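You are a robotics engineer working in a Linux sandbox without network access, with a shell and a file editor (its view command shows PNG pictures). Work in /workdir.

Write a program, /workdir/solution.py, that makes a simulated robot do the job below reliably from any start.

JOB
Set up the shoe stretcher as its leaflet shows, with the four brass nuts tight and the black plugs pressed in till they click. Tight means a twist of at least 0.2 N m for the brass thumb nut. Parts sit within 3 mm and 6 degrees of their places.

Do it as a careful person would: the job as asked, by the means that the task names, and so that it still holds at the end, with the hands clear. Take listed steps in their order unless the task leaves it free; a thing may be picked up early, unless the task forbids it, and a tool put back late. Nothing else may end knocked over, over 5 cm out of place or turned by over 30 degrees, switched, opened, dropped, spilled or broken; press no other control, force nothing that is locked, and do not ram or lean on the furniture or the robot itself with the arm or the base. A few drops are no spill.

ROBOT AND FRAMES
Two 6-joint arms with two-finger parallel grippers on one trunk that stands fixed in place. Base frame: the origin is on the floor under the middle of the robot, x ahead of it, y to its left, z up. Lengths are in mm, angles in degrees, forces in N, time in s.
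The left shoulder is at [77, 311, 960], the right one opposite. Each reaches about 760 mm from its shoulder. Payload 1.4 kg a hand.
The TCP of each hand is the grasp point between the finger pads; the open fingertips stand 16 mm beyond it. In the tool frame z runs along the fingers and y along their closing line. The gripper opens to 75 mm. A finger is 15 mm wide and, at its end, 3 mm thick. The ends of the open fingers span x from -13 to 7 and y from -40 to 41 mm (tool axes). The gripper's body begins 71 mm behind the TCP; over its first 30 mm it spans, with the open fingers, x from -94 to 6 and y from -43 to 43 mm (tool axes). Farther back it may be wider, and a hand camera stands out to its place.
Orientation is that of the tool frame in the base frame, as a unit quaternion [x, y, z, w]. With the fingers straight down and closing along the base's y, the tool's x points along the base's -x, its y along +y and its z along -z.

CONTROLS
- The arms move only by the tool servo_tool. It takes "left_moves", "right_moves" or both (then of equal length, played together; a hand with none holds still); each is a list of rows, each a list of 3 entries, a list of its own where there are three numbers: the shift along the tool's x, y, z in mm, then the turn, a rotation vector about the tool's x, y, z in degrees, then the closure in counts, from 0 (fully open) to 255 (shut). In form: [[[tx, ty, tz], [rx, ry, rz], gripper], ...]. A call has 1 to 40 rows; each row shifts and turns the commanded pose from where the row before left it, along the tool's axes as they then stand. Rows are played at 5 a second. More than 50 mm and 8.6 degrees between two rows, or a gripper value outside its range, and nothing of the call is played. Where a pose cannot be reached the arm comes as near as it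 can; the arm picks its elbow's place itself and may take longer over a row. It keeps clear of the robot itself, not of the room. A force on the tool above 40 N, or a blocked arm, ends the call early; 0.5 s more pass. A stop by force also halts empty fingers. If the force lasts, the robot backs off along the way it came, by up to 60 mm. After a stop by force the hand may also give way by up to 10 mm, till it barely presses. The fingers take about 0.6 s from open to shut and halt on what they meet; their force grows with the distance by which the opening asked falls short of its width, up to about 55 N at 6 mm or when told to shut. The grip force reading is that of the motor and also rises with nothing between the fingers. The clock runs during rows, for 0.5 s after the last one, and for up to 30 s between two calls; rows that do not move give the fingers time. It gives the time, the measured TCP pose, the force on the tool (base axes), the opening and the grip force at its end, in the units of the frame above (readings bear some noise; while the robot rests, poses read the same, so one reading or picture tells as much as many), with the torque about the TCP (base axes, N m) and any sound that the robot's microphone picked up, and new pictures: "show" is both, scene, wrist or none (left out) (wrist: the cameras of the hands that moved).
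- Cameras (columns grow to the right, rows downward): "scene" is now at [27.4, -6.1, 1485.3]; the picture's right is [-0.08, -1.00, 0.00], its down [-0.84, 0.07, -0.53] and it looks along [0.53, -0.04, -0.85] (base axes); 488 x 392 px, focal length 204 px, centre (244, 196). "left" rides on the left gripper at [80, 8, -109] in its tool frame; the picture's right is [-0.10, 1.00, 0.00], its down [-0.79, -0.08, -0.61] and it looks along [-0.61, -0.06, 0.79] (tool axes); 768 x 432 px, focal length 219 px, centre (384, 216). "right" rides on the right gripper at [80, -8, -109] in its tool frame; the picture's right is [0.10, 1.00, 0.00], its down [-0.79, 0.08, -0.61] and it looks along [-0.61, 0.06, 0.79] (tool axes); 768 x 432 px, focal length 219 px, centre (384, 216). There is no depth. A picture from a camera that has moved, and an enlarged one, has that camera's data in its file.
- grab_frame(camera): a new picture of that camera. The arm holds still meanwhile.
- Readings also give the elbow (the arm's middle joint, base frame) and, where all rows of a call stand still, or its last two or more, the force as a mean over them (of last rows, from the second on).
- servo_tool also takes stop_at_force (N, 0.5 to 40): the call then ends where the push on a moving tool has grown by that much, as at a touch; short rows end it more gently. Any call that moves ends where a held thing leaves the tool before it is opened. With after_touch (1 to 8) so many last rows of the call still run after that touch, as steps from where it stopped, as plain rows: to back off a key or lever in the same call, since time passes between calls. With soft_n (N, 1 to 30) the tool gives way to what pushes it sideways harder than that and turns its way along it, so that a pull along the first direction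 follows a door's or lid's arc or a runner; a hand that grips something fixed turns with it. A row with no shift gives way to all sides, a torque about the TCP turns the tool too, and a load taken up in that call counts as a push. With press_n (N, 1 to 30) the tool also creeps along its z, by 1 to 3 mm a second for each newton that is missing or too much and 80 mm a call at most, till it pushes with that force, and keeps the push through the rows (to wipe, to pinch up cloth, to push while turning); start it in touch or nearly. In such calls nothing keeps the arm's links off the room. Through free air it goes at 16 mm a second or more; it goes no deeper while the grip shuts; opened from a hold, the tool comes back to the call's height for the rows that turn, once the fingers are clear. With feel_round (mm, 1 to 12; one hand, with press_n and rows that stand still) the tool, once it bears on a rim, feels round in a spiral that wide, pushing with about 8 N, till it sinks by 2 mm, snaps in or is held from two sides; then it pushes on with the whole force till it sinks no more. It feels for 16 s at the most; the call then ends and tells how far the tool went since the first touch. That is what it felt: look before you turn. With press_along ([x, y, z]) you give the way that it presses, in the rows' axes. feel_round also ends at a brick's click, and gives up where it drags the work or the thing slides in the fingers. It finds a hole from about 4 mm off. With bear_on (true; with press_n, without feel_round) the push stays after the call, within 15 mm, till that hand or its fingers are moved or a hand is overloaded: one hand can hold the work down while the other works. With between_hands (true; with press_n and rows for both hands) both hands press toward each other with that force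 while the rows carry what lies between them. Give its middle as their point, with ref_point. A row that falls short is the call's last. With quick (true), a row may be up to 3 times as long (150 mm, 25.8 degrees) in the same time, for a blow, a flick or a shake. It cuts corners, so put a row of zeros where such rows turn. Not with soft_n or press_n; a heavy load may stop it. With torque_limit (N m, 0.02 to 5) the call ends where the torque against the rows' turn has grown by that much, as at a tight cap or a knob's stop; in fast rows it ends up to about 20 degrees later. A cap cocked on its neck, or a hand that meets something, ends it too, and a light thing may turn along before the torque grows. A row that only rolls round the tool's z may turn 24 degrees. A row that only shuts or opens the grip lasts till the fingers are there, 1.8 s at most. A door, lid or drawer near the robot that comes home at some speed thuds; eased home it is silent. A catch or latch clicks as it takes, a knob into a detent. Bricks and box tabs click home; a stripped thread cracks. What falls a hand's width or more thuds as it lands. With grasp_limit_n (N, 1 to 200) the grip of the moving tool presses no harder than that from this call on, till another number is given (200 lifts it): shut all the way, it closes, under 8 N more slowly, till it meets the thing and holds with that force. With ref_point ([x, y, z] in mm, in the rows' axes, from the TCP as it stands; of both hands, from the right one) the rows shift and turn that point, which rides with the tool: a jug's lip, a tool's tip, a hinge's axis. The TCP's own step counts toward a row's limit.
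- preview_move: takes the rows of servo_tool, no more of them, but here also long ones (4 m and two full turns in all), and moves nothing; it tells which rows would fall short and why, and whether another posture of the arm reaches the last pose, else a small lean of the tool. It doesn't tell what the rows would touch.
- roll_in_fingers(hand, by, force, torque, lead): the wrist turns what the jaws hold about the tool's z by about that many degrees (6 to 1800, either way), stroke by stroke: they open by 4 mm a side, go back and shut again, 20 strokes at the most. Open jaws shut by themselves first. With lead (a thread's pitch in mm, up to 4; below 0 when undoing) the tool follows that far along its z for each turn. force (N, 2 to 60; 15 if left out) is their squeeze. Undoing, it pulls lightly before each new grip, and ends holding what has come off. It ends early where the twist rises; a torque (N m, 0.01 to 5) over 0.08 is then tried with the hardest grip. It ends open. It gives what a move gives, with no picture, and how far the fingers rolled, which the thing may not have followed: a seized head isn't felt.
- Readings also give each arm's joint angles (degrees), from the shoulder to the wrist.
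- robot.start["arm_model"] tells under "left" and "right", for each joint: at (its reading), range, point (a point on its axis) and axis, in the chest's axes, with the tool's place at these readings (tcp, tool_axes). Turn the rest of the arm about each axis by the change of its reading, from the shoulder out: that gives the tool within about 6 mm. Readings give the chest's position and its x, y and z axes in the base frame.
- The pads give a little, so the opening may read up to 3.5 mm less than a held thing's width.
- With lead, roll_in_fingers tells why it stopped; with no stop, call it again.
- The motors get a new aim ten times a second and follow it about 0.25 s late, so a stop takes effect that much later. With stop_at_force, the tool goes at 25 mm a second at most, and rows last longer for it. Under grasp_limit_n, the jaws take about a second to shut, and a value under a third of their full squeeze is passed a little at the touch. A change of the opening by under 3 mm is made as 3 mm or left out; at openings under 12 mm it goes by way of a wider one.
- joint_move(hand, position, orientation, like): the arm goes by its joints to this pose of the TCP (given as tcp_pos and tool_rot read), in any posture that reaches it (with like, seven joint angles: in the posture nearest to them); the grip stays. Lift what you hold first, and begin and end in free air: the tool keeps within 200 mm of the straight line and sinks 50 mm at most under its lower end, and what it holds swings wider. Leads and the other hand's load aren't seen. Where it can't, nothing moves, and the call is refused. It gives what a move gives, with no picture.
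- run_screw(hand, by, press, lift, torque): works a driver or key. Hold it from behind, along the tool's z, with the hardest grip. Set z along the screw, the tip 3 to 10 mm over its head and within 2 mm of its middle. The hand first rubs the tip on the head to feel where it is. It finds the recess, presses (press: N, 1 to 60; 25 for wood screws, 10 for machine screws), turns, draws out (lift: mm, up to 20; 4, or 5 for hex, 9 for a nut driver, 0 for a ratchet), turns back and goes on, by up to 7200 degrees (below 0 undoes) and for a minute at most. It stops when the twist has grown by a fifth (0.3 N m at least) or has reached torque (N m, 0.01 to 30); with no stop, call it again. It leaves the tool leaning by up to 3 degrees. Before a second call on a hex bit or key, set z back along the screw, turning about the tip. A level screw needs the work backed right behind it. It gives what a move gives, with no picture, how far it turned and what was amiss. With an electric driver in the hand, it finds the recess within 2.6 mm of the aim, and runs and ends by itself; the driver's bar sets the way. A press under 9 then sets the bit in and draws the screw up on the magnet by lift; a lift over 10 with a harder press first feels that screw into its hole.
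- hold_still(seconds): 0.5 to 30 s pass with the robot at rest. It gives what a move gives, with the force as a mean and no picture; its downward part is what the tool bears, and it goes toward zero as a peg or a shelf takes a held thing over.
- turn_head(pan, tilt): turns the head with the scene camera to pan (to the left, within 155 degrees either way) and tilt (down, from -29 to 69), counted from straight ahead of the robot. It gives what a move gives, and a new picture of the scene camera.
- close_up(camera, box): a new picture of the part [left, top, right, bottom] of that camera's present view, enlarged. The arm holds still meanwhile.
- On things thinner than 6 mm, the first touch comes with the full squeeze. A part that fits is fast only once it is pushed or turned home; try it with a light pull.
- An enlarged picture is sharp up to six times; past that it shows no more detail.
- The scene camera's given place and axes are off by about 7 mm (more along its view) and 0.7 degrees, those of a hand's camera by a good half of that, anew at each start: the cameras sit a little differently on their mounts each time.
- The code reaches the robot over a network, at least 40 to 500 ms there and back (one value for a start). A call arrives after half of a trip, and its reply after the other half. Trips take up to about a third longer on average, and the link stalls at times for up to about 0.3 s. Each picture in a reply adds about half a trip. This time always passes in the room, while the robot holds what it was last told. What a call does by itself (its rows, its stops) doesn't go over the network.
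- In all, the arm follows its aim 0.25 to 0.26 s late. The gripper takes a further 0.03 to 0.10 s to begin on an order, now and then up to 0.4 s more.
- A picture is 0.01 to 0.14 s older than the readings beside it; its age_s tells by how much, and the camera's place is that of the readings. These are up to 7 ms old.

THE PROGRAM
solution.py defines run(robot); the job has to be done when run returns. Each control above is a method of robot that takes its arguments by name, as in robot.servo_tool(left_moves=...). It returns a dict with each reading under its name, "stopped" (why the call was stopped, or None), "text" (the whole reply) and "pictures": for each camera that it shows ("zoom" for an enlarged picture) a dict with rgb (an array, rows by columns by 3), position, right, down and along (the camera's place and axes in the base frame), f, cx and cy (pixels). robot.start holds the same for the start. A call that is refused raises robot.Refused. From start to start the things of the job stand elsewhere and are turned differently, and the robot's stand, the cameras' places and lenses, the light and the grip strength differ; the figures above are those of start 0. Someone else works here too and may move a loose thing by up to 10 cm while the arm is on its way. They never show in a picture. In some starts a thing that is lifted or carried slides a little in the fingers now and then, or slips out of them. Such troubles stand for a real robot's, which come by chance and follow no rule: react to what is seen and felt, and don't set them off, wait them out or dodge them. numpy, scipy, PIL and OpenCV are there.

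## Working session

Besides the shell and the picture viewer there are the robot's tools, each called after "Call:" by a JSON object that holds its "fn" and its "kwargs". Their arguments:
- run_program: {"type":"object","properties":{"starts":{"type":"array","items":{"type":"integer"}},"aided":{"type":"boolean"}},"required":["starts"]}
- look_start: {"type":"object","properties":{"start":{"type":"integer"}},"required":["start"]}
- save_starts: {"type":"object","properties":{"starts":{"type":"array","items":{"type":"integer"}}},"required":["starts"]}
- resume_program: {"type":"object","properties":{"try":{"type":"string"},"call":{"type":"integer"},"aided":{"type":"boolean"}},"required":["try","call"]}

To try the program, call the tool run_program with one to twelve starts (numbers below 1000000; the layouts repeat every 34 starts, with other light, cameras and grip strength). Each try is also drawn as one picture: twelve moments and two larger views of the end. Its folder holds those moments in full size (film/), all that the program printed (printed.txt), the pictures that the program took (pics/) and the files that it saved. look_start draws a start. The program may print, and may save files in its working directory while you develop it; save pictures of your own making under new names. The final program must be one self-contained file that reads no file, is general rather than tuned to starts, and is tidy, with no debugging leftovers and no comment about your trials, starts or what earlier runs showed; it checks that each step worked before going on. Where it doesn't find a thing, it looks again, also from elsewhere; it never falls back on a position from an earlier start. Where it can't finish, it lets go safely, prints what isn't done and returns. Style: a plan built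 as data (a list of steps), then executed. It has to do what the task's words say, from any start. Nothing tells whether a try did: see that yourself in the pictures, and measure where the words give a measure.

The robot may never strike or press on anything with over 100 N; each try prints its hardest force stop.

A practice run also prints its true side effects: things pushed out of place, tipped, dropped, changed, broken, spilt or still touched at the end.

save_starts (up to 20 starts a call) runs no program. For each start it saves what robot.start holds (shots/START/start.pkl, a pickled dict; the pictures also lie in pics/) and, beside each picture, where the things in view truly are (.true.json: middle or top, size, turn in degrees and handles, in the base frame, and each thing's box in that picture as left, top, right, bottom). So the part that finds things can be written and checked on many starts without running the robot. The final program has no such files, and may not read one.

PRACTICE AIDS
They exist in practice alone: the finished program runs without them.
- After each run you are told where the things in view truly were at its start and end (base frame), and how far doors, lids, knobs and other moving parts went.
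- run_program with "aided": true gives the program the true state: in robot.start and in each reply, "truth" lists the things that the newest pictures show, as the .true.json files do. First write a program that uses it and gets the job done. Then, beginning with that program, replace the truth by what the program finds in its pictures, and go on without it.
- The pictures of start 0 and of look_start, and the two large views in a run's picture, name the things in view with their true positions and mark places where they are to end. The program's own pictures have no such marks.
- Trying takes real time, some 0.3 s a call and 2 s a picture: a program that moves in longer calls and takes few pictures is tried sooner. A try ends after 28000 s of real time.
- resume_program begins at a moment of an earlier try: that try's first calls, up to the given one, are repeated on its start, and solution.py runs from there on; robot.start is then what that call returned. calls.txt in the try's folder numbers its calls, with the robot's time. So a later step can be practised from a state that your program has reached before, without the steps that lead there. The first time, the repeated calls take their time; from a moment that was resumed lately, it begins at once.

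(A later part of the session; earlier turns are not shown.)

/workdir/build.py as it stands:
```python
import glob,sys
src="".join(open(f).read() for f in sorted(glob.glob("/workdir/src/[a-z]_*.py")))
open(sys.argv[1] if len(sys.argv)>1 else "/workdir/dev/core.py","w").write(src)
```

```bash
cd /workdir && cat src/d_arm.py
```

```text
# ---------------------------------------------------------------- the arms

SIDES = {"left": -1, "right": 1}
LOWEST = np.array([-148, -88, 20, -88, 2, -118.])
HIGHEST = np.array([173, 118, 175, 88, 178, 118.])
UPPER_ARM, FOREARM, ELBOW_OFFSET, WRIST, TCP = 264., 245., 60., 74., (44., 0., 166.4)
STIFFNESS = np.radians([80, 80, 80, 10, 10, 10])
MASSES = ((1, (0, 0, 130), 1.4), (2, (-50, 0, 125), 1.), (3, (0, 0, 50), .45), (4, (0, 0, 30), .4),
          (5, (0, 0, 70), .7))


def links(sign, q):
    """The frames of the six links and of the tool, in the robot's base frame."""
    steps = (shift(60, -300 * sign, 960) @ turn("z", sign * q[..., 0]), shift(x=20) @ turn("y", q[..., 1]),
             shift(z=UPPER_ARM) @ turn("y", q[..., 2]), shift(-ELBOW_OFFSET, 0, FOREARM) @ turn("y", q[..., 3]),
             shift(z=WRIST) @ turn("x", sign * (q[..., 4] - 90)), turn("z", sign * q[..., 5]), shift(*TCP))
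    frames = [steps[0]]
    for step in steps[1:]:
        frames.append(frames[-1] @ step)
    return frames


def angles(sign, tool):
    """The joint angles for a tool pose in the robot's base frame; NaN beyond reach."""
    wrist = (tool @ shift(*np.negative(TCP)))[..., :3, 3] - (60, -300 * sign, 960)
    swing = np.degrees(np.arctan2(wrist[..., 1], wrist[..., 0]))
    local = turn("z", -swing) @ tool
    aside = -np.degrees(np.arcsin(np.clip(local[..., 1, 2], -1, 1)))
    pitch = np.arctan2(local[..., 0, 2], local[..., 2, 2]) % (2 * np.pi)
    out = np.hypot(wrist[..., 0], wrist[..., 1]) - 20 - WRIST * np.sin(pitch)
    up = wrist[..., 2] - WRIST * np.cos(pitch)
    fore = np.hypot(FOREARM, ELBOW_OFFSET)
    cosine = (out ** 2 + up ** 2 - UPPER_ARM ** 2 - fore ** 2) / (2 * UPPER_ARM * fore)
    bend = np.arccos(np.where(np.abs(cosine) <= 1, cosine, np.nan))
    shoulder = np.degrees(np.arctan2(out, up) - np.arctan2(fore * np.sin(bend), UPPER_ARM + fore * np.cos(bend)))
    elbow = np.degrees(bend + np.arctan2(ELBOW_OFFSET, FOREARM))
    roll = heading(turn("x", -aside) @ turn("y", -np.degrees(pitch)) @ local)
    return np.stack([sign * swing, shoulder, elbow, np.degrees(pitch) - shoulder - elbow, 90 + sign * aside,
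                     sign * roll], -1)


def joint_axes(sign, frames):
    return [factor * link[..., :3, k] for link, k, factor in zip(frames, (2, 1, 1, 1, 0, 2), (sign, 1, 1, 1, sign, sign))]


def gravity(sign, q):
    """The torque (N m) of the arm's weight on each joint."""
    frames = links(sign, q)
    axes, torque = joint_axes(sign, frames), np.zeros(q.shape)
    for k, centre, mass in MASSES:
        place = (frames[k] @ np.append(centre, 1))[..., :3]
        for j in range(1, k + 1):
            arm = place - frames[j][..., :3, 3]
            torque[..., j] += mass * 9.81e-3 * (arm[..., 0] * axes[j][..., 1] - arm[..., 1] * axes[j][..., 0])
    return torque


def within(q, margin=3.):
    return ((q > LOWEST + margin) & (q < HIGHEST - margin)).all(-1)


def hand_pose(yaw, tilt):
    """Fingers down and closing across the heading yaw, leaning by tilt so that they point along it."""
    return turn("z", yaw) @ turn("y", 180 - np.asarray(tilt, float))


class Calibration:
    """Where a hand and its camera truly are for given joint readings, learnt from views of the plate.

    The unknowns: each joint's offset, sag under load and play, the camera's mount, and the arm's base."""

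    USUAL = np.r_[np.zeros(6), 0, .06, .06, .45, .45, 0, -.15, -.08, -.02, -.07, -.12, -.08, np.zeros(12)]
    DOUBT = spread(1, 1.5, 1.5, 2.5, 2.5, 2.5, .001, .05, .05, .25, .25, .001, *[.05] * 6,
                   3, 3, 3, .4, .4, .4, 9, 9, 9, .6, .6, 1)
    WOBBLE = spread(.45, .45, .45, .1, .1, .1)

    def __init__(self, sign, base):
        self.sign, self.base = sign, base
        self.mount = frame(np.array([[.0998 * sign, -.7882, -.6073], [.995, .0791 * sign, .0609 * sign],
                                     [0, -.6103, .7922]]), (80, -7.8 * sign, -109.4))
        self.mount = twist(untwist(self.mount))
        self.values, self.doubt = self.USUAL.copy(), self.DOUBT.copy()
        self.views, self.finger_views = [], []

    def tool(self, q, play, load=None, values=None):
        v = self.values if values is None else values
        load = gravity(self.sign, q) if load is None else load
        true = q + v[..., :6] + v[..., 6:12] * load + v[..., 12:18] * play
        return twist(v[..., 24:30]) @ self.base @ links(self.sign, true)[6]

    def camera(self, values=None):
        return self.mount @ twist((self.values if values is None else values)[..., 18:24])

    def joints(self, tool, play=0.):
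        v = self.values
        true = angles(self.sign, inv(twist(v[24:30]) @ self.base) @ tool)
        return true - v[:6] - v[6:12] * gravity(self.sign, true - v[:6]) - v[12:18] * play

    def varied(self):
        return self.values + np.vstack([np.zeros(30), .01 * np.eye(30)])

    def camera_doubt(self, q, play):
        """The covariance of the camera's pose, in its own frame."""
        cameras = self.tool(q, play, values=self.varied()) @ self.camera(self.varied())
        slope = untwist(inv(cameras[0]) @ cameras[1:]).T / .01
        return slope @ self.doubt @ slope.T + carried(self.WOBBLE, self.mount)

    def learn(self, q, play, fit):
        """Takes in a fit of the plate."""
        wobble = carried(self.WOBBLE, self.mount @ fit.pose)
        told = np.linalg.inv(np.linalg.inv(fit.told + 1e-6 * np.eye(6)) + wobble)
        self.views.append((q, play.copy(), gravity(self.sign, q), fit.pose, np.linalg.cholesky(told).T))
        self.solve()

    def learn_fingers(self, fit):
        """Takes in a fit of the hand's own fingertips."""
        told = np.linalg.inv(np.linalg.inv(fit.told + 1e-6 * np.eye(6)) + spread(.3, .2, .3, .3, .3, .3))
        self.finger_views.append((fit.pose, np.linalg.cholesky(told).T))
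        self.solve()

    def solve(self):
        prior = np.linalg.inv(self.DOUBT)
        for _ in range(3):
            varied, misses = self.varied()[:, None], []
            if self.views:
                q, play, load, pose, root = (np.array(column) for column in zip(*self.views))
                miss = untwist(self.tool(q, play, load, varied) @ self.camera(varied) @ pose)
                misses.append((root @ miss[..., None])[..., 0])
            if self.finger_views:
                pose, root = (np.array(column) for column in zip(*self.finger_views))
                misses.append((root @ untwist(self.camera(varied) @ pose)[..., None])[..., 0])
            miss = np.concatenate(misses, 1)
            slope = ((miss[1:] - miss[0]) / .01).reshape(30, -1).T
            trust = np.repeat(1 / (1 + (miss[0] ** 2).sum(1) / 30), 6)
            self.doubt = np.linalg.inv(prior + slope.T @ (trust[:, None] * slope))
            self.values = self.values - self.doubt @ (slope.T @ (trust * miss[0].ravel()) + prior @ (self.values - self.USUAL))


def lag(sign, q, way):
    """How far a joint's command must lead it to move it that way against its friction."""
    load = gravity(sign, q)
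    return way * (np.array([.3, .65, 1., 1.1, 1., .78]) + (0, .11, 0, .1, .1, 0) * np.abs(load)) - (0, .03, 0, 0, 0, 0) * load


class Arm:
    """One arm: its readings, its commanded pose, and moves that allow for its friction."""

    def __init__(self, link, name):
        self.link, self.name, self.sign = link, name, SIDES[name]
        self.q, self.play, self.grip, self.white = None, np.zeros(6), 0, None
        self.calibration = Calibration(self.sign, np.eye(4))

    def read(self, reply):
        self.measured = frame(Rotation.from_quat(reply[self.name + "_tool_rot"]).as_matrix(), reply[self.name + "_tcp_pos"])
        coarse = np.delete(np.array(reply[self.name + "_joint angles"], float), 2)
        tools = links(self.sign, coarse + np.vstack([np.zeros(6), .01 * np.eye(6)]))[6]
        scale = 1 / np.array([.1, .1, .1, .035, .035, .035])
        slope = (untwist(inv(tools[0]) @ tools[1:]) * scale).T / .01
        miss = untwist(inv(tools[0]) @ self.measured) * scale
        q = coarse + np.linalg.solve(slope.T @ slope + np.eye(6) / .03 ** 2, slope.T @ miss)
        if self.q is None:
            self.command = self.measured
        else:
            self.play = np.clip(self.play + (q - self.q) / .12, -1, 1)
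        self.q, self.gap = q, reply[self.name + "_finger_gap"]
        self.force = np.array(reply.get(self.name + "_mean force", reply[self.name + "_force"]))
        self.torque = np.array(reply[self.name + "_ft_torque"])

    def tool(self):
        return self.calibration.tool(self.q, self.play)

    def camera(self):
        return self.tool() @ self.calibration.camera()

    def send(self, commands, grip=None, rest=2, **options):
        """Plays commanded joint angles, one row each; the reason if the robot stopped."""
        self.grip = self.grip if grip is None else grip
        poses = list(links(self.sign, np.array(commands))[6]) if len(commands) else []
        rows = []
        for pose in poses:
            step = untwist(inv(self.command) @ pose)
            n = int(max(np.linalg.norm(step[:3]) / 45, np.linalg.norm(step[3:]) / 8)) + 1
            for k in range(n, 0, -1):
                step = untwist(inv(self.command) @ pose) / k
                rows.append([step[:3].tolist(), step[3:].tolist(), self.grip])
                self.command = self.command @ twist(step)
        rows += [[[0, 0, 0], [0, 0, 0], self.grip]] * rest
        for first in range(0, len(rows), 40):
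            reply = self.link.call("servo_tool", **{self.name + "_moves": rows[first:first + 40]}, **options)
            if reply["stopped"]:
                self.relax()
                return reply["stopped"]
        return None

    def relax(self):
        """Makes the pose where the hand stands the commanded one."""
        self.command = self.measured
        self.link.call("joint_move", hand=self.name, position=self.command[:3, 3].tolist(),
                       orientation=Rotation.from_matrix(self.command[:3, :3]).as_quat().tolist())

    def yielding(self, q, point, force, torque=(0, 0, 0)):
        """How far the commands must lead the soft joints for the hand to exert this wrench at a world point."""
        frames, robot = links(self.sign, q), inv(self.calibration.base)
        point, force, torque = at(robot, point), robot[:3, :3] @ force, robot[:3, :3] @ torque
        return np.stack([(axis * (np.cross(point - link[..., :3, 3], force) / 1000 + torque)).sum(-1)
                         for link, axis in zip(frames, joint_axes(self.sign, frames))], -1) / STIFFNESS

    def lead(self, path):
        """The commands that take the joints along a path of joint angles."""
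        where, way, ways = self.q.copy(), np.zeros(6), []
        for q in path:
            moves = np.abs(q - where) > (.04, .04, .05, .1, .1, .2)
            way = np.where(moves, np.sign(q - where), way)
            where = np.where(moves, q, where)
            ways.append(way)
        return path + lag(self.sign, path, np.array(ways))

    def swing_path(self, start, end, step=30.):
        tools = links(self.sign, start + np.linspace(0, 1, 9)[:, None] * (end - start))[6]
        moves = untwist(inv(tools[:-1]) @ tools[1:])
        length = np.maximum(np.linalg.norm(moves[:, :3], axis=1), 5 * np.linalg.norm(moves[:, 3:], axis=1)).sum()
        return start + np.linspace(0, 1, int(length / step) + 2)[1:, None] * (end - start)

    def line_path(self, start, end, step):
        move = untwist(inv(start) @ end)
        n = int(max(np.linalg.norm(move[:3]), 3 * np.linalg.norm(move[3:])) / step) + 1
        poses = start @ twist(np.linspace(0, 1, n + 1)[:, None] * move)
        path = self.calibration.joints(poses)
        return self.calibration.joints(poses[1:], np.clip(self.play + (path[1:] - path[0]) / .12, -1, 1))

    def swing(self, q, **options):
        return self.send(self.lead(self.swing_path(self.q, q)), **options)

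    def line(self, end, step=8., **options):
        return self.send(self.lead(self.line_path(self.tool(), end, step)), **options)

    def set_grip(self, gap, **options):
        return self.send([], int(round(np.clip(255 * (1 - gap / 75), 0, 255))), **{"rest": 4} | options)

    def look(self, points=None):
        """A picture of the hand's camera, enlarged to the given world points."""
        if points is None:
            return View(self.link.call("grab_frame", camera=self.name)["pictures"][self.name], self.white)
        return self.link.zoom(self.name, at(inv(self.camera()), points), self.white)


class Link:
    """The robot, with every reply passed on to the arms."""

    def __init__(self, robot):
        self.robot, self.heard = robot, []
        self.lenses = {name: View(picture, np.ones(3)) for name, picture in robot.start["pictures"].items()}
        self.arms = {name: Arm(self, name) for name in SIDES}
        for arm in self.arms.values():
            arm.read(robot.start)

    def call(self, control, **arguments):
        reply = getattr(self.robot, control)(**arguments)
        if "left_tcp_pos" in reply:
            for arm in self.arms.values():
                arm.read(reply)
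        return reply

    def zoom(self, camera, points, white):
        """A picture enlarged to points given in the camera's frame."""
        lens = self.lenses[camera]
        pixels = np.clip(lens.pixels(points), 0, lens.size)
        half = lens.size * np.clip((np.ptp(pixels, axis=0) / lens.size).max(), 1 / 6, 1) / 2
        middle = np.clip((pixels.min(0) + pixels.max(0)) / 2, half, lens.size - half)
        corners = [int(round(v)) for v in (*(middle - half), *(middle + half))]
        return View(self.call("close_up", camera=camera, box=corners)["pictures"]["zoom"], white)

    def overview(self, points):
        """One large picture of the head's camera, joined from enlargements, that shows the points (base frame)."""
        picture = self.call("grab_frame", camera="scene")["pictures"]["scene"]
        lens, zoom = View(picture), 5
        pixels = np.clip(lens.pixels(at(inv(lens.given), points)), 0, lens.size)
        tile = lens.size // zoom
        count = np.minimum(np.ceil(np.ptp(pixels, axis=0) / (tile - 1)), zoom).astype(int)
        size = count * (tile - 1) + 1
        corner = np.clip((pixels.min(0) + pixels.max(0) - size) / 2, 0, lens.size - size).astype(int)
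        whole = dict(picture, rgb=np.zeros((*(size[::-1] * zoom), 3), np.uint8), f=lens.f * zoom,
                     cx=(picture["cx"] - corner[0]) * zoom, cy=(picture["cy"] - corner[1]) * zoom)
        for place in np.ndindex(*count):
            first = corner + place * (tile - 1)
            part = self.call("close_up", camera="scene", box=[*first.tolist(), *(first + tile).tolist()])["pictures"]["zoom"]
            k = whole["f"] / part["f"]
            move = [[k, 0, whole["cx"] - .5 - k * (part["cx"] - .5)], [0, k, whole["cy"] - .5 - k * (part["cy"] - .5)]]
            cv2.warpAffine(np.ascontiguousarray(part["rgb"]), np.array(move), whole["rgb"].shape[1::-1], whole["rgb"],
                           cv2.INTER_LINEAR, cv2.BORDER_TRANSPARENT)
        return whole
```

```bash
cd /workdir && cat src/e_search.py; cat dev/lab.py; cat dev/t3.py
```

```text
# ---------------------------------------------------------------- finding the parts

RESTING = {kind: shift(-shape.centre[0], -shape.centre[1]) for kind, shape in SHAPES.items()}
RESTING["plug"] = shift(z=9) @ turn("y", -90) @ shift(z=-4)
STOCK = {kind: 1 if "toe" in kind else 4 if kind in ("plug", "nut") else 2 for kind in SHAPES}
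CELL = 2.


def resting(kind, x, y, yaw, floor=TABLE):
    """The pose of a loose part with its middle at x, y; a plug lies with its stem along yaw."""
    return shift(x, y, floor) @ turn("z", yaw) @ RESTING[kind]


def spot(kind, pose):
    """The x, y and yaw of a loose part."""
    flat = pose @ inv(RESTING[kind])
    return flat[0, 3], flat[1, 3], heading(flat)


def disc(radius):
    n = 2 * int(round(radius / CELL)) + 1
    return cv2.getStructuringElement(cv2.MORPH_ELLIPSE, (n, n))


def polygon(shape, corners):
    mask = np.zeros(shape, np.uint8)
    hull = cv2.convexHull(np.round(16 * corners[:, 1::-1]).astype(np.int32))
    return cv2.fillConvexPoly(mask, hull, 1, shift=4)


class Plan:
    """A view redrawn on a level plane of the world; rows run along x and columns along y."""

    def __init__(self, view, camera, low, high, z, cover=()):
        self.low, self.z, self.eye = np.array(low, float), z, camera[:3, 3]
        x, y = np.meshgrid(*(np.arange(a, b, CELL) for a, b in zip(low, high)), indexing="ij")
        self.points = np.stack([x, y, z + 0 * x], -1)
        seen = at(inv(camera), self.points.reshape(-1, 3)).reshape(self.points.shape)
        self.rgb, self.valid = view.sample(view.pixels(seen)), view.shows(seen, 1)
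        for shape, pose in cover:
            for solid in shape.solids:
                self.valid[self.valid] = ~solid.hides(inv(pose)[:3, 3], at(inv(pose), seen[self.valid]), 1.)
        self.light = np.where(self.valid, np.log(self.rgb.min(-1) + 8), 0).astype(np.float32)
        ground = cv2.morphologyEx(cv2.medianBlur(self.light, 3), cv2.MORPH_CLOSE, np.ones((31, 31), np.uint8))
        self.ground = cv2.blur(cv2.morphologyEx(ground, cv2.MORPH_OPEN, np.ones((21, 21), np.uint8)), (9, 9))
        self.colourless = ramp(tones(self.rgb)[1], .11, .05)

    def cells(self, points):
        """Where world points appear in the plan."""
        ray = points - self.eye
        return (self.eye[:2] + ray[..., :2] * (self.z - self.eye[2]) / np.minimum(ray[..., 2:], -1) - self.low) / CELL

    def likeness(self, stuff):
        if stuff == "black":
            return ramp(np.log(self.rgb.max(-1) + 8) - self.ground, -.5, -1.) * self.colourless
        if stuff == "grey":
            return ramp(np.abs(self.light - self.ground), .06, .2) * self.colourless
        return likeness(stuff, self.rgb)

    def pits(self):
        light = np.log(self.rgb.sum(-1) + 24)
        return ramp(cv2.morphologyEx(light, cv2.MORPH_BLACKHAT, disc(8)), .25, .8) * self.valid


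def suggest(view, camera, kind, low, high, floor, cover):
    """Rough poses with their middles between low and high where the view looks like this kind of part."""
    shape = SHAPES[kind]
    stuff, reach = shape.solids[0].stuff, shape.radius + 30
    top = floor + (9 if kind == "plug" else shape.points[:, 2].max())
    plan = Plan(view, camera, np.subtract(low, reach), np.add(high, reach), top, cover)
    like, pits = plan.likeness(stuff) * plan.valid, plan.pits().astype(np.float32)
    like = np.where(plan.valid, like, .3).astype(np.float32)
    if stuff == "grey":
        seeds = cv2.dilate(np.uint8((pits > .5) & (cv2.blur(plan.colourless, (11, 11)) > .8)), disc(18))
    else:
        seeds = cv2.morphologyEx(np.uint8(like > .5), cv2.MORPH_OPEN, disc(4))
        if stuff == "black":
            seeds &= 1 - cv2.dilate(cv2.erode(seeds, disc(22)), disc(26))
        seeds = cv2.dilate(seeds, disc(6))
    half, found = int(reach / CELL), []
    seeds[:half], seeds[-half:], seeds[:, :half], seeds[:, -half:] = 0, 0, 0, 0
    for rows, columns in ndimage.find_objects(ndimage.label(seeds)[0]):
        around = slice(rows.start - half, rows.stop + half), slice(columns.start - half, columns.stop + half)
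        middle = plan.points[rows, columns].mean((0, 1))
        yaws = np.arange(0, 360, 360 if kind == "nut" else 5 if "toe" in kind else 10)
        scores = []
        for yaw in yaws:
            pose = resting(kind, *middle[:2], yaw, floor)
            origin, size = plan.cells(middle) - half, (2 * half + 1,) * 2
            pieces = [polygon(size, plan.cells(at(pose, solid.points)) - origin) for solid in shape.solids]
            body = np.max(pieces, 0)
            holes = sum((polygon(size, plan.cells(at(pose, rim[0] - rim[2])) - origin) for rim in shape.rims), 0 * body)
            ring = cv2.dilate(body, disc(6)) - cv2.dilate(body, disc(2))
            weights = (body > holes) / body.sum() - .7 * ring / ring.sum()
            score = cv2.matchTemplate(like[around], weights.astype(np.float32), cv2.TM_CCORR)
            if shape.rims:
                weights = holes / holes.sum() - 3 * (body > cv2.dilate(holes, disc(2))) / body.sum()
                score += (.9 if stuff == "grey" else .3) * cv2.matchTemplate(pits[around], weights.astype(np.float32), cv2.TM_CCORR)
            scores.append(score * seeds[rows, columns])
        scores = np.array(scores)
        peaks = scores == ndimage.maximum_filter(scores, (7, 9, 9), mode=("wrap", "nearest", "nearest"))
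        peaks = np.argwhere(peaks & (scores > max(.5, scores.max() - .3)))
        for k, i, j in sorted(peaks, key=lambda peak: -scores[tuple(peak)])[:8]:
            found.append((scores[k, i, j], resting(kind, *plan.points[rows, columns][i, j, :2], yaws[k], floor)))
    return found


def settle(view, camera, kind, pose, cover, loose=4., floor=TABLE):
    """Fits a resting part to the view; gives its pose in the world and the fit."""
    doubt = carried(spread(loose, loose, 1, .5, .5, 0.01 if kind == "nut" else 2 * loose), RESTING[kind])
    fit = track(view, SHAPES[kind], inv(camera) @ pose, doubt, cover, [w for w in (9, 5, 3) if w < 1.5 * loose] + [1.5, 1])
    return resting(kind, *spot(kind, camera @ fit.pose), floor), fit


class Part:
    def __init__(self, kind, pose, merit=1.):
        self.kind, self.shape, self.pose, self.merit = kind, SHAPES[kind], pose, merit
        self.floor, self.fitted = TABLE, False

    def middle(self):
        return at(self.pose, self.shape.centre)

    def overlaps(self, other):
        return any((solid.planes @ np.append(at(inv(a.pose), b.middle()), 1)).max() < 5
                   for a, b in ((self, other), (other, self)) for solid in a.shape.solids)


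def find_parts(view, camera, kinds, low, high, cover=(), floor=TABLE):
    """The parts of these kinds that the view shows, the surest first."""
    found = []
    for kind in kinds:
        for score, pose in suggest(view, camera, kind, low, high, floor, cover):
            pose, fit = settle(view, camera, kind, pose, cover, floor=floor)
            rims = fit.holes if SHAPES[kind].rims else fit.share
            found.append(Part(kind, pose, fit.share + .5 * rims + .5 * min(score, 1)))
            found[-1].debug = (score, fit.share, fit.holes)
    kept = []
    for part in sorted(found, key=lambda part: -part.merit):
        if not any(part.overlaps(other) for other in kept):
            kept.append(part)
    return kept


def find_plate(view, height=757.):
    """The pose of the base plate in the head's camera, or None."""
    plan = Plan(view, view.given, (150, -500), (850, 500), height)
    red = cv2.morphologyEx(np.uint8(plan.valid * plan.likeness("red") > .5), cv2.MORPH_OPEN, disc(10))
    labels, count = ndimage.label(red)
    if not count:
        return None
    cells = plan.points[labels == np.bincount(labels.ravel())[1:].argmax() + 1][:, :2]
    (x, y), _, angle = cv2.minAreaRect(cells.astype(np.float32))
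    guess = inv(view.given) @ shift(x, y, height) @ turn("z", (angle + 45) % 90 - 45)
    fit = track(view, PLATE, guess, spread(15, 15, 15, .7, .7, 3), (), (14, 9, 6, 3, 1.5, 1))
    return fit.pose if fit.share > .5 else None
"""dev harness: overlays, logs, checkpoints"""
import core as K, numpy as np, cv2, pickle, os, copy
from core import *
np.set_printoptions(precision=2,suppress=True,linewidth=220)
N=[0]; LOG=[]; OV={}
_call=K.Link.call
def call(s,control,**kw):
    r=_call(s,control,**kw); N[0]+=1
    LOG.append({k:v for k,v in r.items() if k!="pictures"}|dict(n=N[0],call=control,kw=kw,cmd={h:a.command.copy() for h,a in s.arms.items()},q={h:a.q for h,a in s.arms.items()}))
    if r.get("stopped"): print("   !",N[0],control,r["stopped"])
    for k in r:
        if "sound" in k or "hear" in k: print("   !",N[0],k,r[k])
    return r
K.Link.call=call
_track=K.track
def track(view,shape,guess,doubt,cover=(),*a,**k):
    f=_track(view,shape,guess,doubt,cover,*a,**k)
    if OV.get("view") is not view: OV.update(view=view,im=np.uint8(np.clip(view.rgb[...,::-1]/255,0,1)**.7*255).copy(),n=N[0])
    im=OV["im"]
    for pose,col in ((guess,(0,0,255)),(f.pose,(0,255,0))):
        for u in view.pixels(at(pose,visible_edges(view,shape,pose,cover)[1])).round().astype(int): im[u[1]:u[1]+(2 if col[1] else 1),u[0]:u[0]+(2 if col[1] else 1)]=col
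    os.makedirs("ov",exist_ok=True); cv2.putText(im,str(OV["n"]),(3,16),0,.6,(255,0,255),2); cv2.imwrite(f"ov/{OV['n']:04d}.jpg",im,[1,88]); return f
K.track=track
def save(): pickle.dump(LOG,open("log.pkl","wb"))
def keep(name,link,extra=None):
    r=link.robot; link.robot=None; pickle.dump((link,extra,N[0]),open(f"/workdir/dev/ck/{name}.pkl","wb")); link.robot=r; print("CHECKPOINT",name,"call",N[0])
def back(name,robot):
    link,extra,N[0]=pickle.load(open(f"/workdir/dev/ck/{name}.pkl","rb")); link.robot=robot; return link,extra
def widths(D,reach=0):
    sd=np.sqrt(D[:3,:3].trace()+D[3:,3:].trace()*2**2); return [x for x in (40,28,20,14,9,6,3) if x<2.5*sd+3]+[1.5,1]
def see_plate(a,v,cover=(),learn=True):
    cal=a.calibration; G=inv(a.camera()); D=carried(cal.camera_doubt(a.q,a.play),G)
    f=K.track(v,PLATE,G,D,[(hand_shape(a.gap),inv(cal.camera()))]+list(cover),widths(D)); f.err=untwist(inv(a.tool())@inv(cal.camera()@f.pose)); f.world=a.camera()@f.pose
    if learn and f.share>.5 and f.length>200: cal.learn(a.q,a.play,f)
    return f
def begin(robot,xy,names):
    L=Link(robot); sc=View(robot.start["pictures"]["scene"]); M=K.track(sc,PLATE,inv(sc.given)@shift(*xy,757),spread(20,20,1,.1,.1,4),(),(30,20,10,9)).pose
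    PL=sc.given@M; PL=shift(*PL[:2,3],757)@turn("z",heading(PL))
    for n,a in L.arms.items():
        a.calibration.base=inv(PL); a.white=white_of(robot.start["pictures"][n]["rgb"])
    o=L.arms["left" if names==["right"] else "right"]
    if len(names)==1: o.swing(np.array([-30,5,95,70,90,0.]))
    for n in names:
        a=L.arms[n]; s=a.sign; cal=a.calibration
        for x,y,z,yaw,tilt in ((-120,90,170,20,15),(-40,100,130,45,25),(-60,60,130,100,15),(0,160,110,80,35),(0,90,120,0,35),(-90,40,110,-40,20),(-130,70,110,0,0),(-60,120,110,0,40)):
            q=cal.joints(shift(x,-s*y,z)@hand_pose(s*yaw,tilt))
            if not within(q): print("skip"); continue
            a.swing(q,rest=4); v=a.look(); f=see_plate(a,v)
            g=K.track(v,fingers_shape(a.gap),inv(cal.camera()),carried(cal.doubt[18:24,18:24],inv(cal.camera()))+spread(.3,.3,.3,.1,.1,.1),[(Shape([Solid(PALM)]),inv(cal.camera()))],(8,5,3,1.5,1))
            if g.share>.5: cal.learn_fingers(g)
            print(N[0],"cal %.2f %.2f %.0f"%(f.share,f.holes,f.length),f.err,"fing %.2f"%g.share,cal.values[18:24])
    return L,inv(PL)
def part_pose(B,kind,xy,yaw):
    c=SHAPES[kind].centre; M=B@shift(*xy,740)@turn("z",yaw+90)@shift(-c[0],-c[1],0); M[2,3]=TABLE; return M
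def see_loose(a,kind,W,sd=8):
    sh=SHAPES[kind]; v=a.look(at(W,sh.centre+box((-1,1),(-1,1),(-.5,.5))*(sh.radius*.7+sd+10)))
    f=K.track(v,sh,inv(a.camera())@W,spread(sd,sd,2,.5,.5,sd),[(hand_shape(a.gap),inv(a.calibration.camera()))],[w for w in (14,9,6) if w<2*sd]+[3,1.5,1]); W2=a.camera()@f.pose
    print(N[0],"loose %.2f %.2f"%(f.share,f.holes),untwist(inv(W)@W2)); return W2
def see_held(a,kind,G,sd=3,v=None):
    sh=SHAPES[kind]; C=a.calibration.camera(); v=v or a.look(at(a.tool()@G,sh.centre+box((-1,1),(-1,1),(-.5,.5))*(sh.radius*.7+15)))
    f=K.track(v,sh,inv(C)@G,spread(sd,sd,sd,sd,sd,sd),[(hand_shape(a.gap+1),inv(C))],[w for w in (9,6) if w<=2*sd]+[3,1.5,1]); G2=C@f.pose
    print(N[0],"held %.2f %.2f"%(f.share,f.holes),untwist(inv(G)@G2),"sd",np.sqrt(np.diag(np.linalg.inv(f.told+1e-4*np.eye(6))))); return G2
def state(a,tag,G=None,goal=None):
    e=untwist(inv(goal)@a.tool()@(np.eye(4) if G is None else G)) if goal is not None else ""
    print(N[0],tag,e,"F",a.force,"T",a.torque,"gap",a.gap,"lag",angles(a.sign,a.command)-a.q)

def txt():
    r=LOG[-1]; print("     EXTRA",{k:v for k,v in r.items() if not (k.startswith(("left_","right_","chest","head","right joints","left joints")) or k in("text","kw","cmd","q","n","call","stopped"))},[l for l in r["text"].split("\n") if l.split(":")[0] not in r])
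def down(a): return (inv(a.tool())[:3,:3]@[0,0,-1.]).tolist()
def peck(a,G,goal,bias,depth=7,n=8):
    for k in range(n):
        aim=goal@shift(*-bias)
        a.line(shift(z=22)@aim@inv(G),10,rest=1)
        a.line(shift(z=-depth)@aim@inv(G),5,rest=2); state(a,"peck",G,goal); e=untwist(inv(goal)@a.tool()@G)
        if e[2]<-2.5: return True
        bias[:2]+=.7*e[:2]
def upright(W,z=None): return shift(*W[:2,3],W[2,3] if z is None else z)@turn("z",heading(W))
import sys; sys.path.insert(0,"/workdir/dev")
from core import *
import pickle,glob,time
np.set_printoptions(precision=2,suppress=True,linewidth=200)
T=pickle.load(open("/workdir/dev/truth.pkl","rb"))
NAME={"spreader wedge":"wedge","pressure plug":"plug","brass thumb nut":"nut"}
def survey(st): return View(pickle.load(open(glob.glob(f"/workdir/runs/02[567]_start{st}/survey.pkl")[0],"rb")))
if __name__=="__main__":
  for st in map(int,sys.argv[1:]):
    t=time.time(); v=survey(st); P=find_plate(v); cam=inv(P); PL=v.given@P; PL=shift(*PL[:2,3],757)@turn("z",heading(PL))
    parts=find_parts(v,cam,SHAPES,(-260,-520),(300,520)); out=f"{st} {time.time()-t:.0f}s plate {PL[:2,3].round()} "
    good=[];bad=[]
    for k in SHAPES:
        ps=[p for p in parts if p.kind==k]; good+=ps[:STOCK[k]]; bad+=ps[STOCK[k]:]
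        if len(ps)<STOCK[k]: out+=f" MISSING {k}"
    E=[]
    for n,c,yaw in T[st]:
        k=NAME.get(n,n.replace(" half","")); ps=[p for p in good if p.kind==k]
        d=[at(PL,p.middle())[:2]-c[:2] for p in ps]
        if not d or min(map(np.linalg.norm,d))>30: out+=f" LOST {k}{c[:2]}"; continue
        i=np.argmin(list(map(np.linalg.norm,d))); dy=wrap(spot(k,ps[i].pose)[2]+heading(PL)-yaw-90); E.append(d[i])
        if k not in("nut","plug") and abs(dy)>4: out+=f" YAW {k} {dy:.0f}"
    E=np.array(E); out+=f" off {E.mean(0).round(1)} max {np.abs(E-E.mean(0)).max():.1f}"
    print(out); print("    worst",[(p.kind,round(float(p.merit),2),np.array(p.debug)) for p in sorted(good,key=lambda p:p.merit)[:3]]); print("    false",[(p.kind,round(float(p.merit),2),p.middle()[:2].round()) for p in sorted(bad,key=lambda p:-p.merit)[:2]])
    im=np.uint8(np.clip(v.rgb[...,::-1],0,255)).copy()
    for ps,col in ((good,(0,255,0)),(bad,(0,0,255))):
        for p in ps:
            M=P@p.pose
            for u in v.pixels(at(M,visible_edges(v,p.shape,M,())[1])).round().astype(int): im[u[1]:u[1]+2,u[0]:u[0]+2]=col
    cv2.imwrite(f"/workdir/v/det{st}.jpg",im)
```

```bash
cd /workdir && python3 build.py && (python3 dev/t3.py 0 2 4 5 6 8 10 11 > v/a.txt 2>&1 & python3 dev/t3.py 12 13 14 15 16 17 18 19 > v/b.txt 2>&1; wait; cat v/a.txt v/b.txt)
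```

```text
0 17s plate [528. -26.]  off [ 3.7 -6.6] max 3.4
    worst [('nut', 1.5, array([0.69, 0.66, 1.  ])), ('nut', 1.51, array([0.69, 0.67, 1.  ])), ('nut', 1.52, array([0.72, 0.66, 1.  ]))]
    false [('plug', 1.1, array([-97., 473.])), ('wedge', 0.98, array([-116., -342.]))]
2 20s plate [432. -29.]  off [ 8.5 -8.8] max 1.3
    worst [('nut', 1.52, array([0.74, 0.65, 1.  ])), ('nut', 1.55, array([0.74, 0.68, 1.  ])), ('nut', 1.55, array([0.75, 0.68, 1.  ]))]
    false [('plug', 1.18, array([-100.,  475.])), ('wedge', 0.9, array([-116., -341.]))]
4 19s plate [477.  98.]  off [ 2.5 18.4] max 3.6
    worst [('nut', 1.48, array([0.63, 0.67, 1.  ])), ('nut', 1.54, array([0.78, 0.65, 1.  ])), ('nut', 1.55, array([0.76, 0.67, 1.  ]))]
    false [('plug', 1.21, array([-99., 472.])), ('plug', 0.84, array([-244., -251.]))]
5 17s plate [475. -10.]  off [-0.1  9.9] max 6.2
    worst [('nut', 1.48, array([0.65, 0.65, 1.  ])), ('nut', 1.5, array([0.63, 0.68, 1.  ])), ('nut', 1.53, array([0.66, 0.69, 1.  ]))]
    false [('plug', 1.09, array([-101.,  477.])), ('plug', 0.95, array([-265., -179.]))]
6 15s plate [418.  34.]  off [-6.4  4.1] max 3.2
    worst [('nut', 1.33, array([0.57, 0.64, 0.81])), ('nut', 1.5, array([0.66, 0.67, 1.  ])), ('nut', 1.52, array([0.68, 0.68, 1.  ]))]
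    false [('plug', 1.11, array([-100.,  472.])), ('wedge', 0.8, array([ -67., -341.]))]
8 17s plate [512. -69.]  off [-12.1   0.9] max 4.3
    worst [('nut', 1.48, array([0.66, 0.65, 1.  ])), ('nut', 1.52, array([0.75, 0.64, 1.  ])), ('nut', 1.54, array([0.73, 0.67, 1.  ]))]
    false [('plug', 1.12, array([-101.,  472.])), ('wedge', 0.97, array([-117., -339.]))]
10 19s plate [479.  84.]  off [5.9 3.8] max 2.3
    worst [('nut', 1.48, array([0.65, 0.65, 1.  ])), ('nut', 1.53, array([0.75, 0.66, 1.  ])), ('nut', 1.54, array([0.73, 0.67, 1.  ]))]
    false [('plug', 1.16, array([-104.,  476.])), ('wedge', 1.01, array([ 294., -140.]))]
11 19s plate [486. -66.]  off [11.7  3.5] max 2.3
    worst [('nut', 1.48, array([0.62, 0.67, 1.  ])), ('nut', 1.51, array([0.71, 0.65, 1.  ])), ('nut', 1.52, array([0.72, 0.66, 1.  ]))]
    false [('plug', 1.12, array([-100.,  476.])), ('plug', 0.99, array([-246., -174.]))]
12 18s plate [519.  30.]  off [-4.7 -0.2] max 1.5
    worst [('nut', 1.41, array([0.7 , 0.62, 0.87])), ('nut', 1.53, array([0.69, 0.68, 1.  ])), ('nut', 1.55, array([0.69, 0.7 , 1.  ]))]
    false [('plug', 1.17, array([-100.,  481.])), ('wedge', 0.9, array([-116., -342.]))]
13 18s plate [519.  34.]  off [-6.2  4.3] max 5.8
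    worst [('nut', 1.52, array([0.69, 0.67, 1.  ])), ('nut', 1.52, array([0.68, 0.69, 1.  ])), ('nut', 1.54, array([0.72, 0.68, 1.  ]))]
    false [('plug', 1.17, array([-100.,  472.])), ('plug', 0.93, array([-245., -239.]))]
14 18s plate [381.  31.]  MISSING nut off [7.4 1.5] max 1.6
    worst [('heel riser', 1.41, array([0.86, 0.67, 0.62])), ('nut', 1.49, array([0.71, 0.64, 1.  ])), ('nut', 1.52, array([0.73, 0.65, 1.  ]))]
    false [('plug', 1.13, array([-99., 472.])), ('wedge', 0.87, array([-115., -342.]))]
15 19s plate [469. -80.]  off [-4.6 -9.5] max 5.5
    worst [('nut', 1.49, array([0.65, 0.67, 1.  ])), ('nut', 1.5, array([0.68, 0.66, 1.  ])), ('nut', 1.5, array([0.7 , 0.65, 1.  ]))]
    false [('plug', 1.11, array([-100.,  476.])), ('wedge', 1.01, array([ -64., -339.]))]
16 17s plate [418.  28.]  off [-6.1 -1.6] max 2.9
    worst [('nut', 1.46, array([0.61, 0.66, 1.  ])), ('nut', 1.51, array([0.73, 0.64, 1.  ])), ('nut', 1.51, array([0.74, 0.64, 1.  ]))]
    false [('plug', 1.3, array([-99., 472.])), ('wedge', 0.98, array([-119., -341.]))]
17 16s plate [417. -75.]  off [-6.9 -5.2] max 3.7
    worst [('nut', 1.47, array([0.63, 0.65, 1.  ])), ('nut', 1.47, array([0.65, 0.65, 1.  ])), ('nut', 1.52, array([0.71, 0.66, 1.  ]))]
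    false [('plug', 1.13, array([-100.,  475.])), ('wedge', 0.9, array([-116., -341.]))]
18 20s plate [420.  77.]  off [-3.6 -3. ] max 2.4
    worst [('nut', 1.49, array([0.66, 0.66, 1.  ])), ('nut', 1.49, array([0.69, 0.64, 1.  ])), ('nut', 1.52, array([0.76, 0.63, 1.  ]))]
    false [('plug', 1.12, array([-97., 473.])), ('wedge', 0.86, array([-116., -343.]))]
19 15s plate [425. -82.]  off [  1.5 -12.1] max 3.5
    worst [('nut', 1.49, array([0.69, 0.64, 1.  ])), ('nut', 1.54, array([0.75, 0.67, 1.  ])), ('nut', 1.55, array([0.78, 0.66, 1.  ]))]
    false [('plug', 1.18, array([-101.,  475.])), ('wedge', 0.87, array([-115., -340.]))]
```

View /workdir/v/det7.jpg

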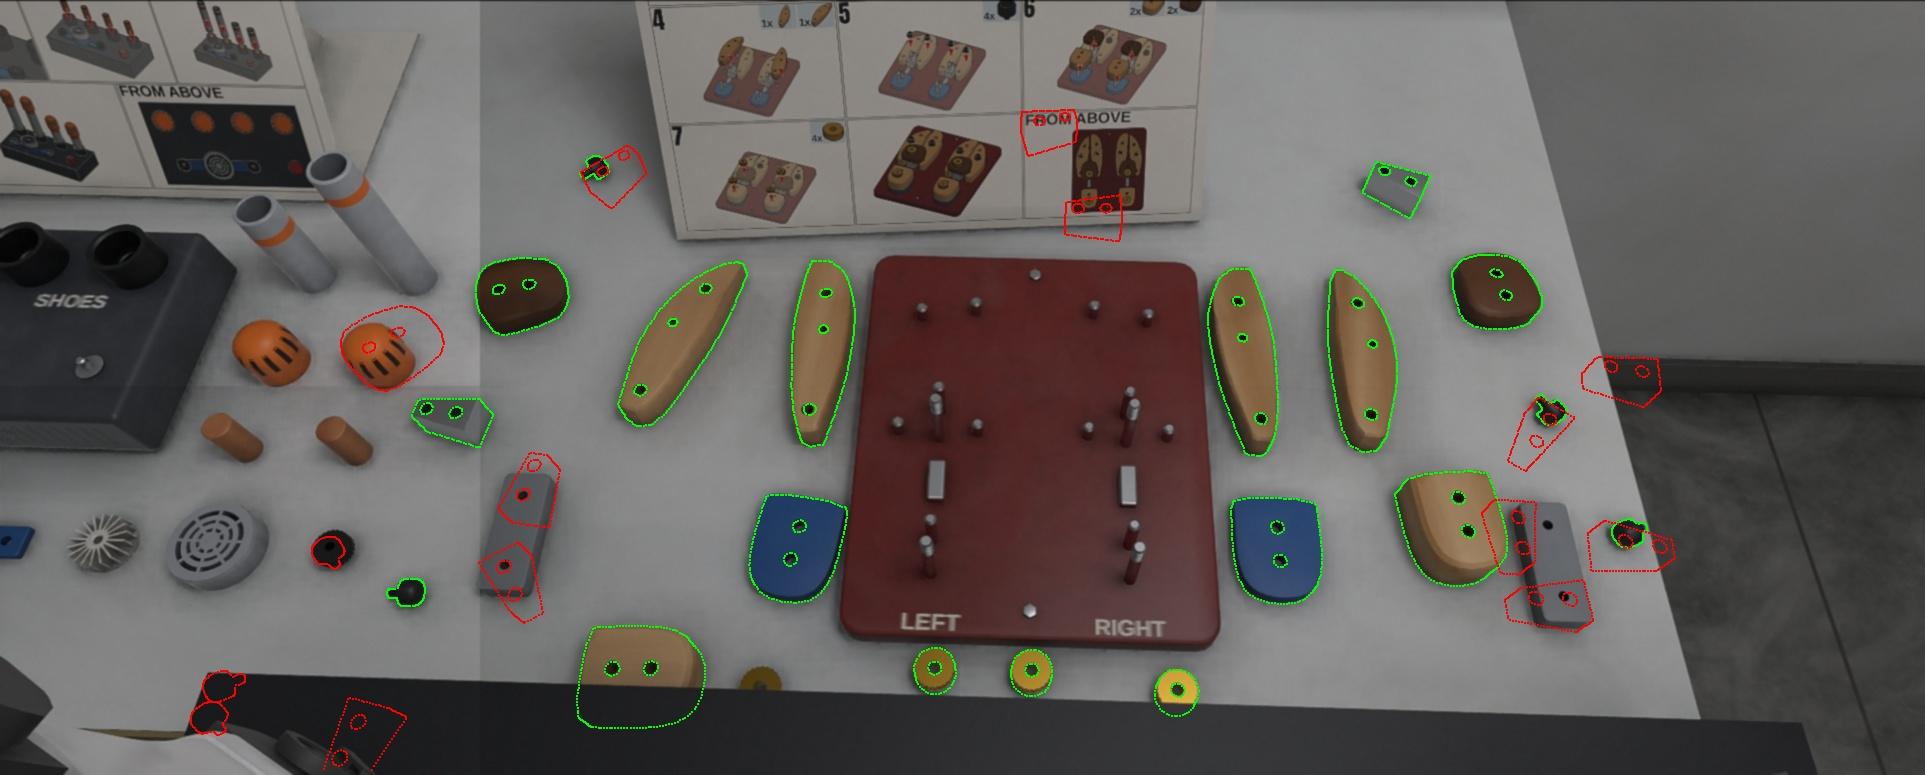

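```bash
cd /workdir && ls runs/ runs/016_start*/ runs/016_start*/pics runs/015_start7/pics | head -120; cat dev/shapefit.py | head -60
```

```text
runs/:
002_start1
003_start0
004_start0
005_start0
006_start0
007_start0
008_start3
008_start7
009_start7
010_start7
011_start7
012_start7
013_start7
014_start7
015_start7
016_start7
017_start7
018_start7
019_start7
020_start7
021_start7
022_start7
023_start7
024_start7
025_start1
025_start9
026_start0
026_start10
026_start2
026_start3
026_start4
026_start5
026_start6
026_start7
026_start8
027_start11
027_start12
027_start13
027_start14
027_start15
027_start16
027_start17
027_start18
027_start19

runs/015_start7/pics:
000_left.json
000_left.png
000_right.json
000_right.png
000_scene.json
000_scene.png
007_zoom.json
007_zoom.png
012_zoom.json
012_zoom.png
016_zoom.json
016_zoom.png
021_zoom.json
021_zoom.png
026_zoom.json
026_zoom.png
032_zoom.json
032_zoom.png
037_zoom.json
037_zoom.png
041_zoom.json
041_zoom.png
046_zoom.json
046_zoom.png
051_zoom.json
051_zoom.png
056_zoom.json
056_zoom.png
062_zoom.json
062_zoom.png
067_zoom.json
067_zoom.png
072_zoom.json
072_zoom.png
076_zoom.json
076_zoom.png
081_zoom.json
081_zoom.png
085_zoom.json
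085_zoom.png
089_zoom.json
089_zoom.png
094_zoom.json
094_zoom.png
099_zoom.json
099_zoom.png
103_zoom.json
103_zoom.png
108_zoom.json
108_zoom.png
114_zoom.json
114_zoom.png
118_zoom.json
118_zoom.png
122_zoom.json
122_zoom.png
125_zoom.json
125_zoom.png
130_zoom.json
130_zoom.png
134_zoom.json
134_zoom.png
138_zoom.json
138_zoom.png
141_zoom.json
141_zoom.png
146_zoom.json
146_zoom.png
149_zoom.json
149_zoom.png
151_zoom.json
151_zoom.png
154_zoom.json
from crops import *
from data import *
from platefit import jac
def mirror(h): return h+[(x,-y) for x,y in h[::-1] if y]
INIT={
"outer":dict(stuff="wood",sym=0,out=[(-16,3),(-14,11),(0,15),(20,18),(35,19),(50,19),(67,16),(78,13.5),(90,9),(100,4),(110,-2),(122,-13),(129,-22),(128,-25),(100,-26),(75,-27),(60,-26),(47,-24),(20,-19),(0,-14),(-13,-8)],top=[26,70,.1,95,.15],edge=[3,3],holes=[(0,0,4.3),(95,-11,4.3),(59.4,-.4,3.3)]),
"inner":dict(stuff="wood",sym=0,out=[(-16,1),(-14,8),(0,12),(19,18),(46,23),(62,24.5),(76,25),(100,25),(122,24),(137,21),(134,9),(126,0),(116,-7),(104,-12),(92,-16),(80,-17.5),(69,-18),(54,-17.5),(39,-16),(9,-12),(-13,-9)],top=[26,75,.1,100,.15],edge=[3,3],holes=[(0,0,4.3),(101,5,4.3),(67.3,1,3.3)]),
"riser":dict(stuff="blue",sym=1,out=[(-25,0),(-24,9),(-21,16),(-16,22),(-9,26),(0,28.5),(12,29),(28,28),(44,26),(46,13),(47,0)],top=[12,200,0,200,0],edge=[.6,.6],holes=[(0,0,4.3),(24,0,4.3)]),
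"heel":dict(stuff="wood",sym=1,out=[(-25,0),(-24,9),(-21,16),(-16,22),(-9,26),(0,28.5),(12,29),(28,28),(44,26),(46,13),(47,0)],top=[34,200,0,200,0],edge=[5,5],holes=[(0,0,4.3),(24,0,4.3)]),
"instep":dict(stuff="brown",sym=1,out=[(-20,0),(-19,12),(-16,22),(-10,27),(0,29),(11,29),(22,27),(33,23),(40,16),(43,8),(44,0)],top=[20,11,.3,200,0],edge=[4,4],holes=[(0,0,4.3),(22,0,4.3)]),
"wedge":dict(stuff="edge",sym=1,out=[(-12,13.3),(31,6.5)],top=[26,200,0,200,0],edge=[.5,.5],holes=[(0,0,4.3),(22,0,4.3)]),
}
def pack(d): return np.r_[np.ravel(d["out"]),d["top"],d["edge"],np.ravel(d["holes"])].astype(float)
def unpack(d,v):
    n=2*len(d["out"]); return d|dict(out=[tuple(x) for x in v[:n].reshape(-1,2)],top=list(v[n:n+5]),edge=list(v[n+5:n+7]),holes=[tuple(x) for x in v[n+7:].reshape(-1,3)])
def height(d,x): H,a,s,b,t=d["top"]; return H-s*np.maximum(0,x-a)-t*np.maximum(0,x-b)
def points(d,m,d0):
    o=np.array(d["out"])
    if d["sym"]: o=np.vstack([o,(o*[1,-1])[::-1][np.array(d0["out"])[::-1,1]!=0]])
    e=unit(np.roll(o,-1,0)-o); e0=np.roll(e,1,0); n=(e+e0)[:,::-1]*[-1,1]/(1+(e*e0).sum(1))[:,None]; n=n/np.maximum(1,np.linalg.norm(n,axis=1,keepdims=True)/1.5)
    a,c=d["edge"]; L=[np.c_[o,0*o[:,0]]]
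    for i,dr in ((0,c),(.3*a,.3*c),(a,0)) if a>1 or d0["edge"][0]>1 else ((0,c),(a,0)):
        p=o-i*n; L.append(np.c_[p,height(d,p[:,0])-dr])
    return np.vstack(L)*[1,m,1]
def rims(d,m,n=16):
    X=np.vstack([circle(r,0,x,y,n) for x,y,r in d["holes"]]); X[:,2]=height(d,X[:,0]); o=np.tile(circle(1,0,n=n),(len(d["holes"]),1))
    o[:,2]=(height(d,X[:,0]+.01*o[:,0])-X[:,2])/.01; al=np.roll(X.reshape(-1,n,3),-1,1)-np.roll(X.reshape(-1,n,3),1,1)
    return X*[1,m,1],unit(al.reshape(-1,3))*[1,m,1],o*[1,m,1]
def zoomviews(run,st):
    C=pickle.load(open(f"/workdir/dev/cal_008_start{st}.pkl","rb"))["right"]; c=C["c"]; log,vs=views(run); out=[]
    for k,f,e in vs:
        if k!="zoom": continue
        q=qread(e["state"],"right"); pe=[x for x in log if x["n"]<e["n"] and x["call"]=="servo_tool"][-1]
        K=C["PL"]@inv(C["PL"]@twist(c[24:30]))@fk("right",q+c[:6]+c[6:12]*gravity("right",q))@C["mount"]@twist(c[18:24])
        out.append((f,inv(K)))
    return out
def meas_(v,M,so,R,stuff,mm):
    eye=inv(M)[:3,3]; k=so.contour(eye); k=k[v.inside(at(M,so.X[k]),6)]; X,al,o=R
    j=np.nonzero(v.inside(at(M,X),6)&(unit(eye-X)[:,2]>.35))[0]; res=[]
    for st,Xs,als,os_,idx,ln in ((stuff,so.X[k],so.along[k],(so.n1+so.n2)[k],k,so.length[k]),("hole",X[j],al[j],o[j],-1-j,np.full(len(j),1.7))):
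        if not len(idx): continue
        P=at(M,Xs); n=normals(v,P,als@M[:3,:3].T,os_@M[:3,:3].T); p=v.uv(P)
        off,w=search(v,st,p,n,int(np.clip((mm if st!="hole" else min(mm,5))*v.f/np.median(P[:,2]),2,40)))
        res.append((idx,p+off[:,None]*n,n,w*np.minimum(1,ln*v.f/P[:,2]/3)))
    return [np.concatenate(x) for x in zip(*res)] if res else None
def XX(so,idx,P,R):
    X=np.zeros((len(idx),3)); a=idx>=0; k=idx[a]; X[a]=P[so.ia[k]]*(1-so.t[k,None])+P[so.ib[k]]*so.t[k,None]; X[~a]=R[-1-idx[~a]]; return X
if __name__=="__main__":
  import os
  OUT=pickle.load(open("shapes.pkl","rb")) if os.path.exists("shapes.pkl") else {}
  VV={st:[(load(f),M) for h,f,M,g in calviews(st) if g>12] for st in (7,)}
  wh=np.median([whiteof(v.raw) for v,M in VV[7][:40]],0)
  VV[7]+=[(load(f,wh),M) for f,M in zoomviews("015_start7",7)]
  for kind in sys.argv[1:]:
    d0=INIT[kind]; th=pack(d0); th0=th.copy(); obs=[]; n2=2*len(d0["out"])
    sd=np.r_[np.where((th[:n2]==0)&(np.arange(n2)%2==1)&bool(d0["sym"]),1e-4,2.),[.05,8,.1,8,.1] if d0["top"][3]<200 else [.05,4,.1,1e-4,1e-4] if d0["top"][1]<200 else [.05]+[1e-4]*4,np.array(d0["edge"])*.5,[1e-4,1e-4,.3],[1e-3,1e-3,.3],[1,1,.3][:3*(len(d0["holes"])-2)]]
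    inst=[]
    for st in VV:
        for t in things(st):
            if {"heel":"heel block"}.get(kind,kind) not in t["name"]: continue
```

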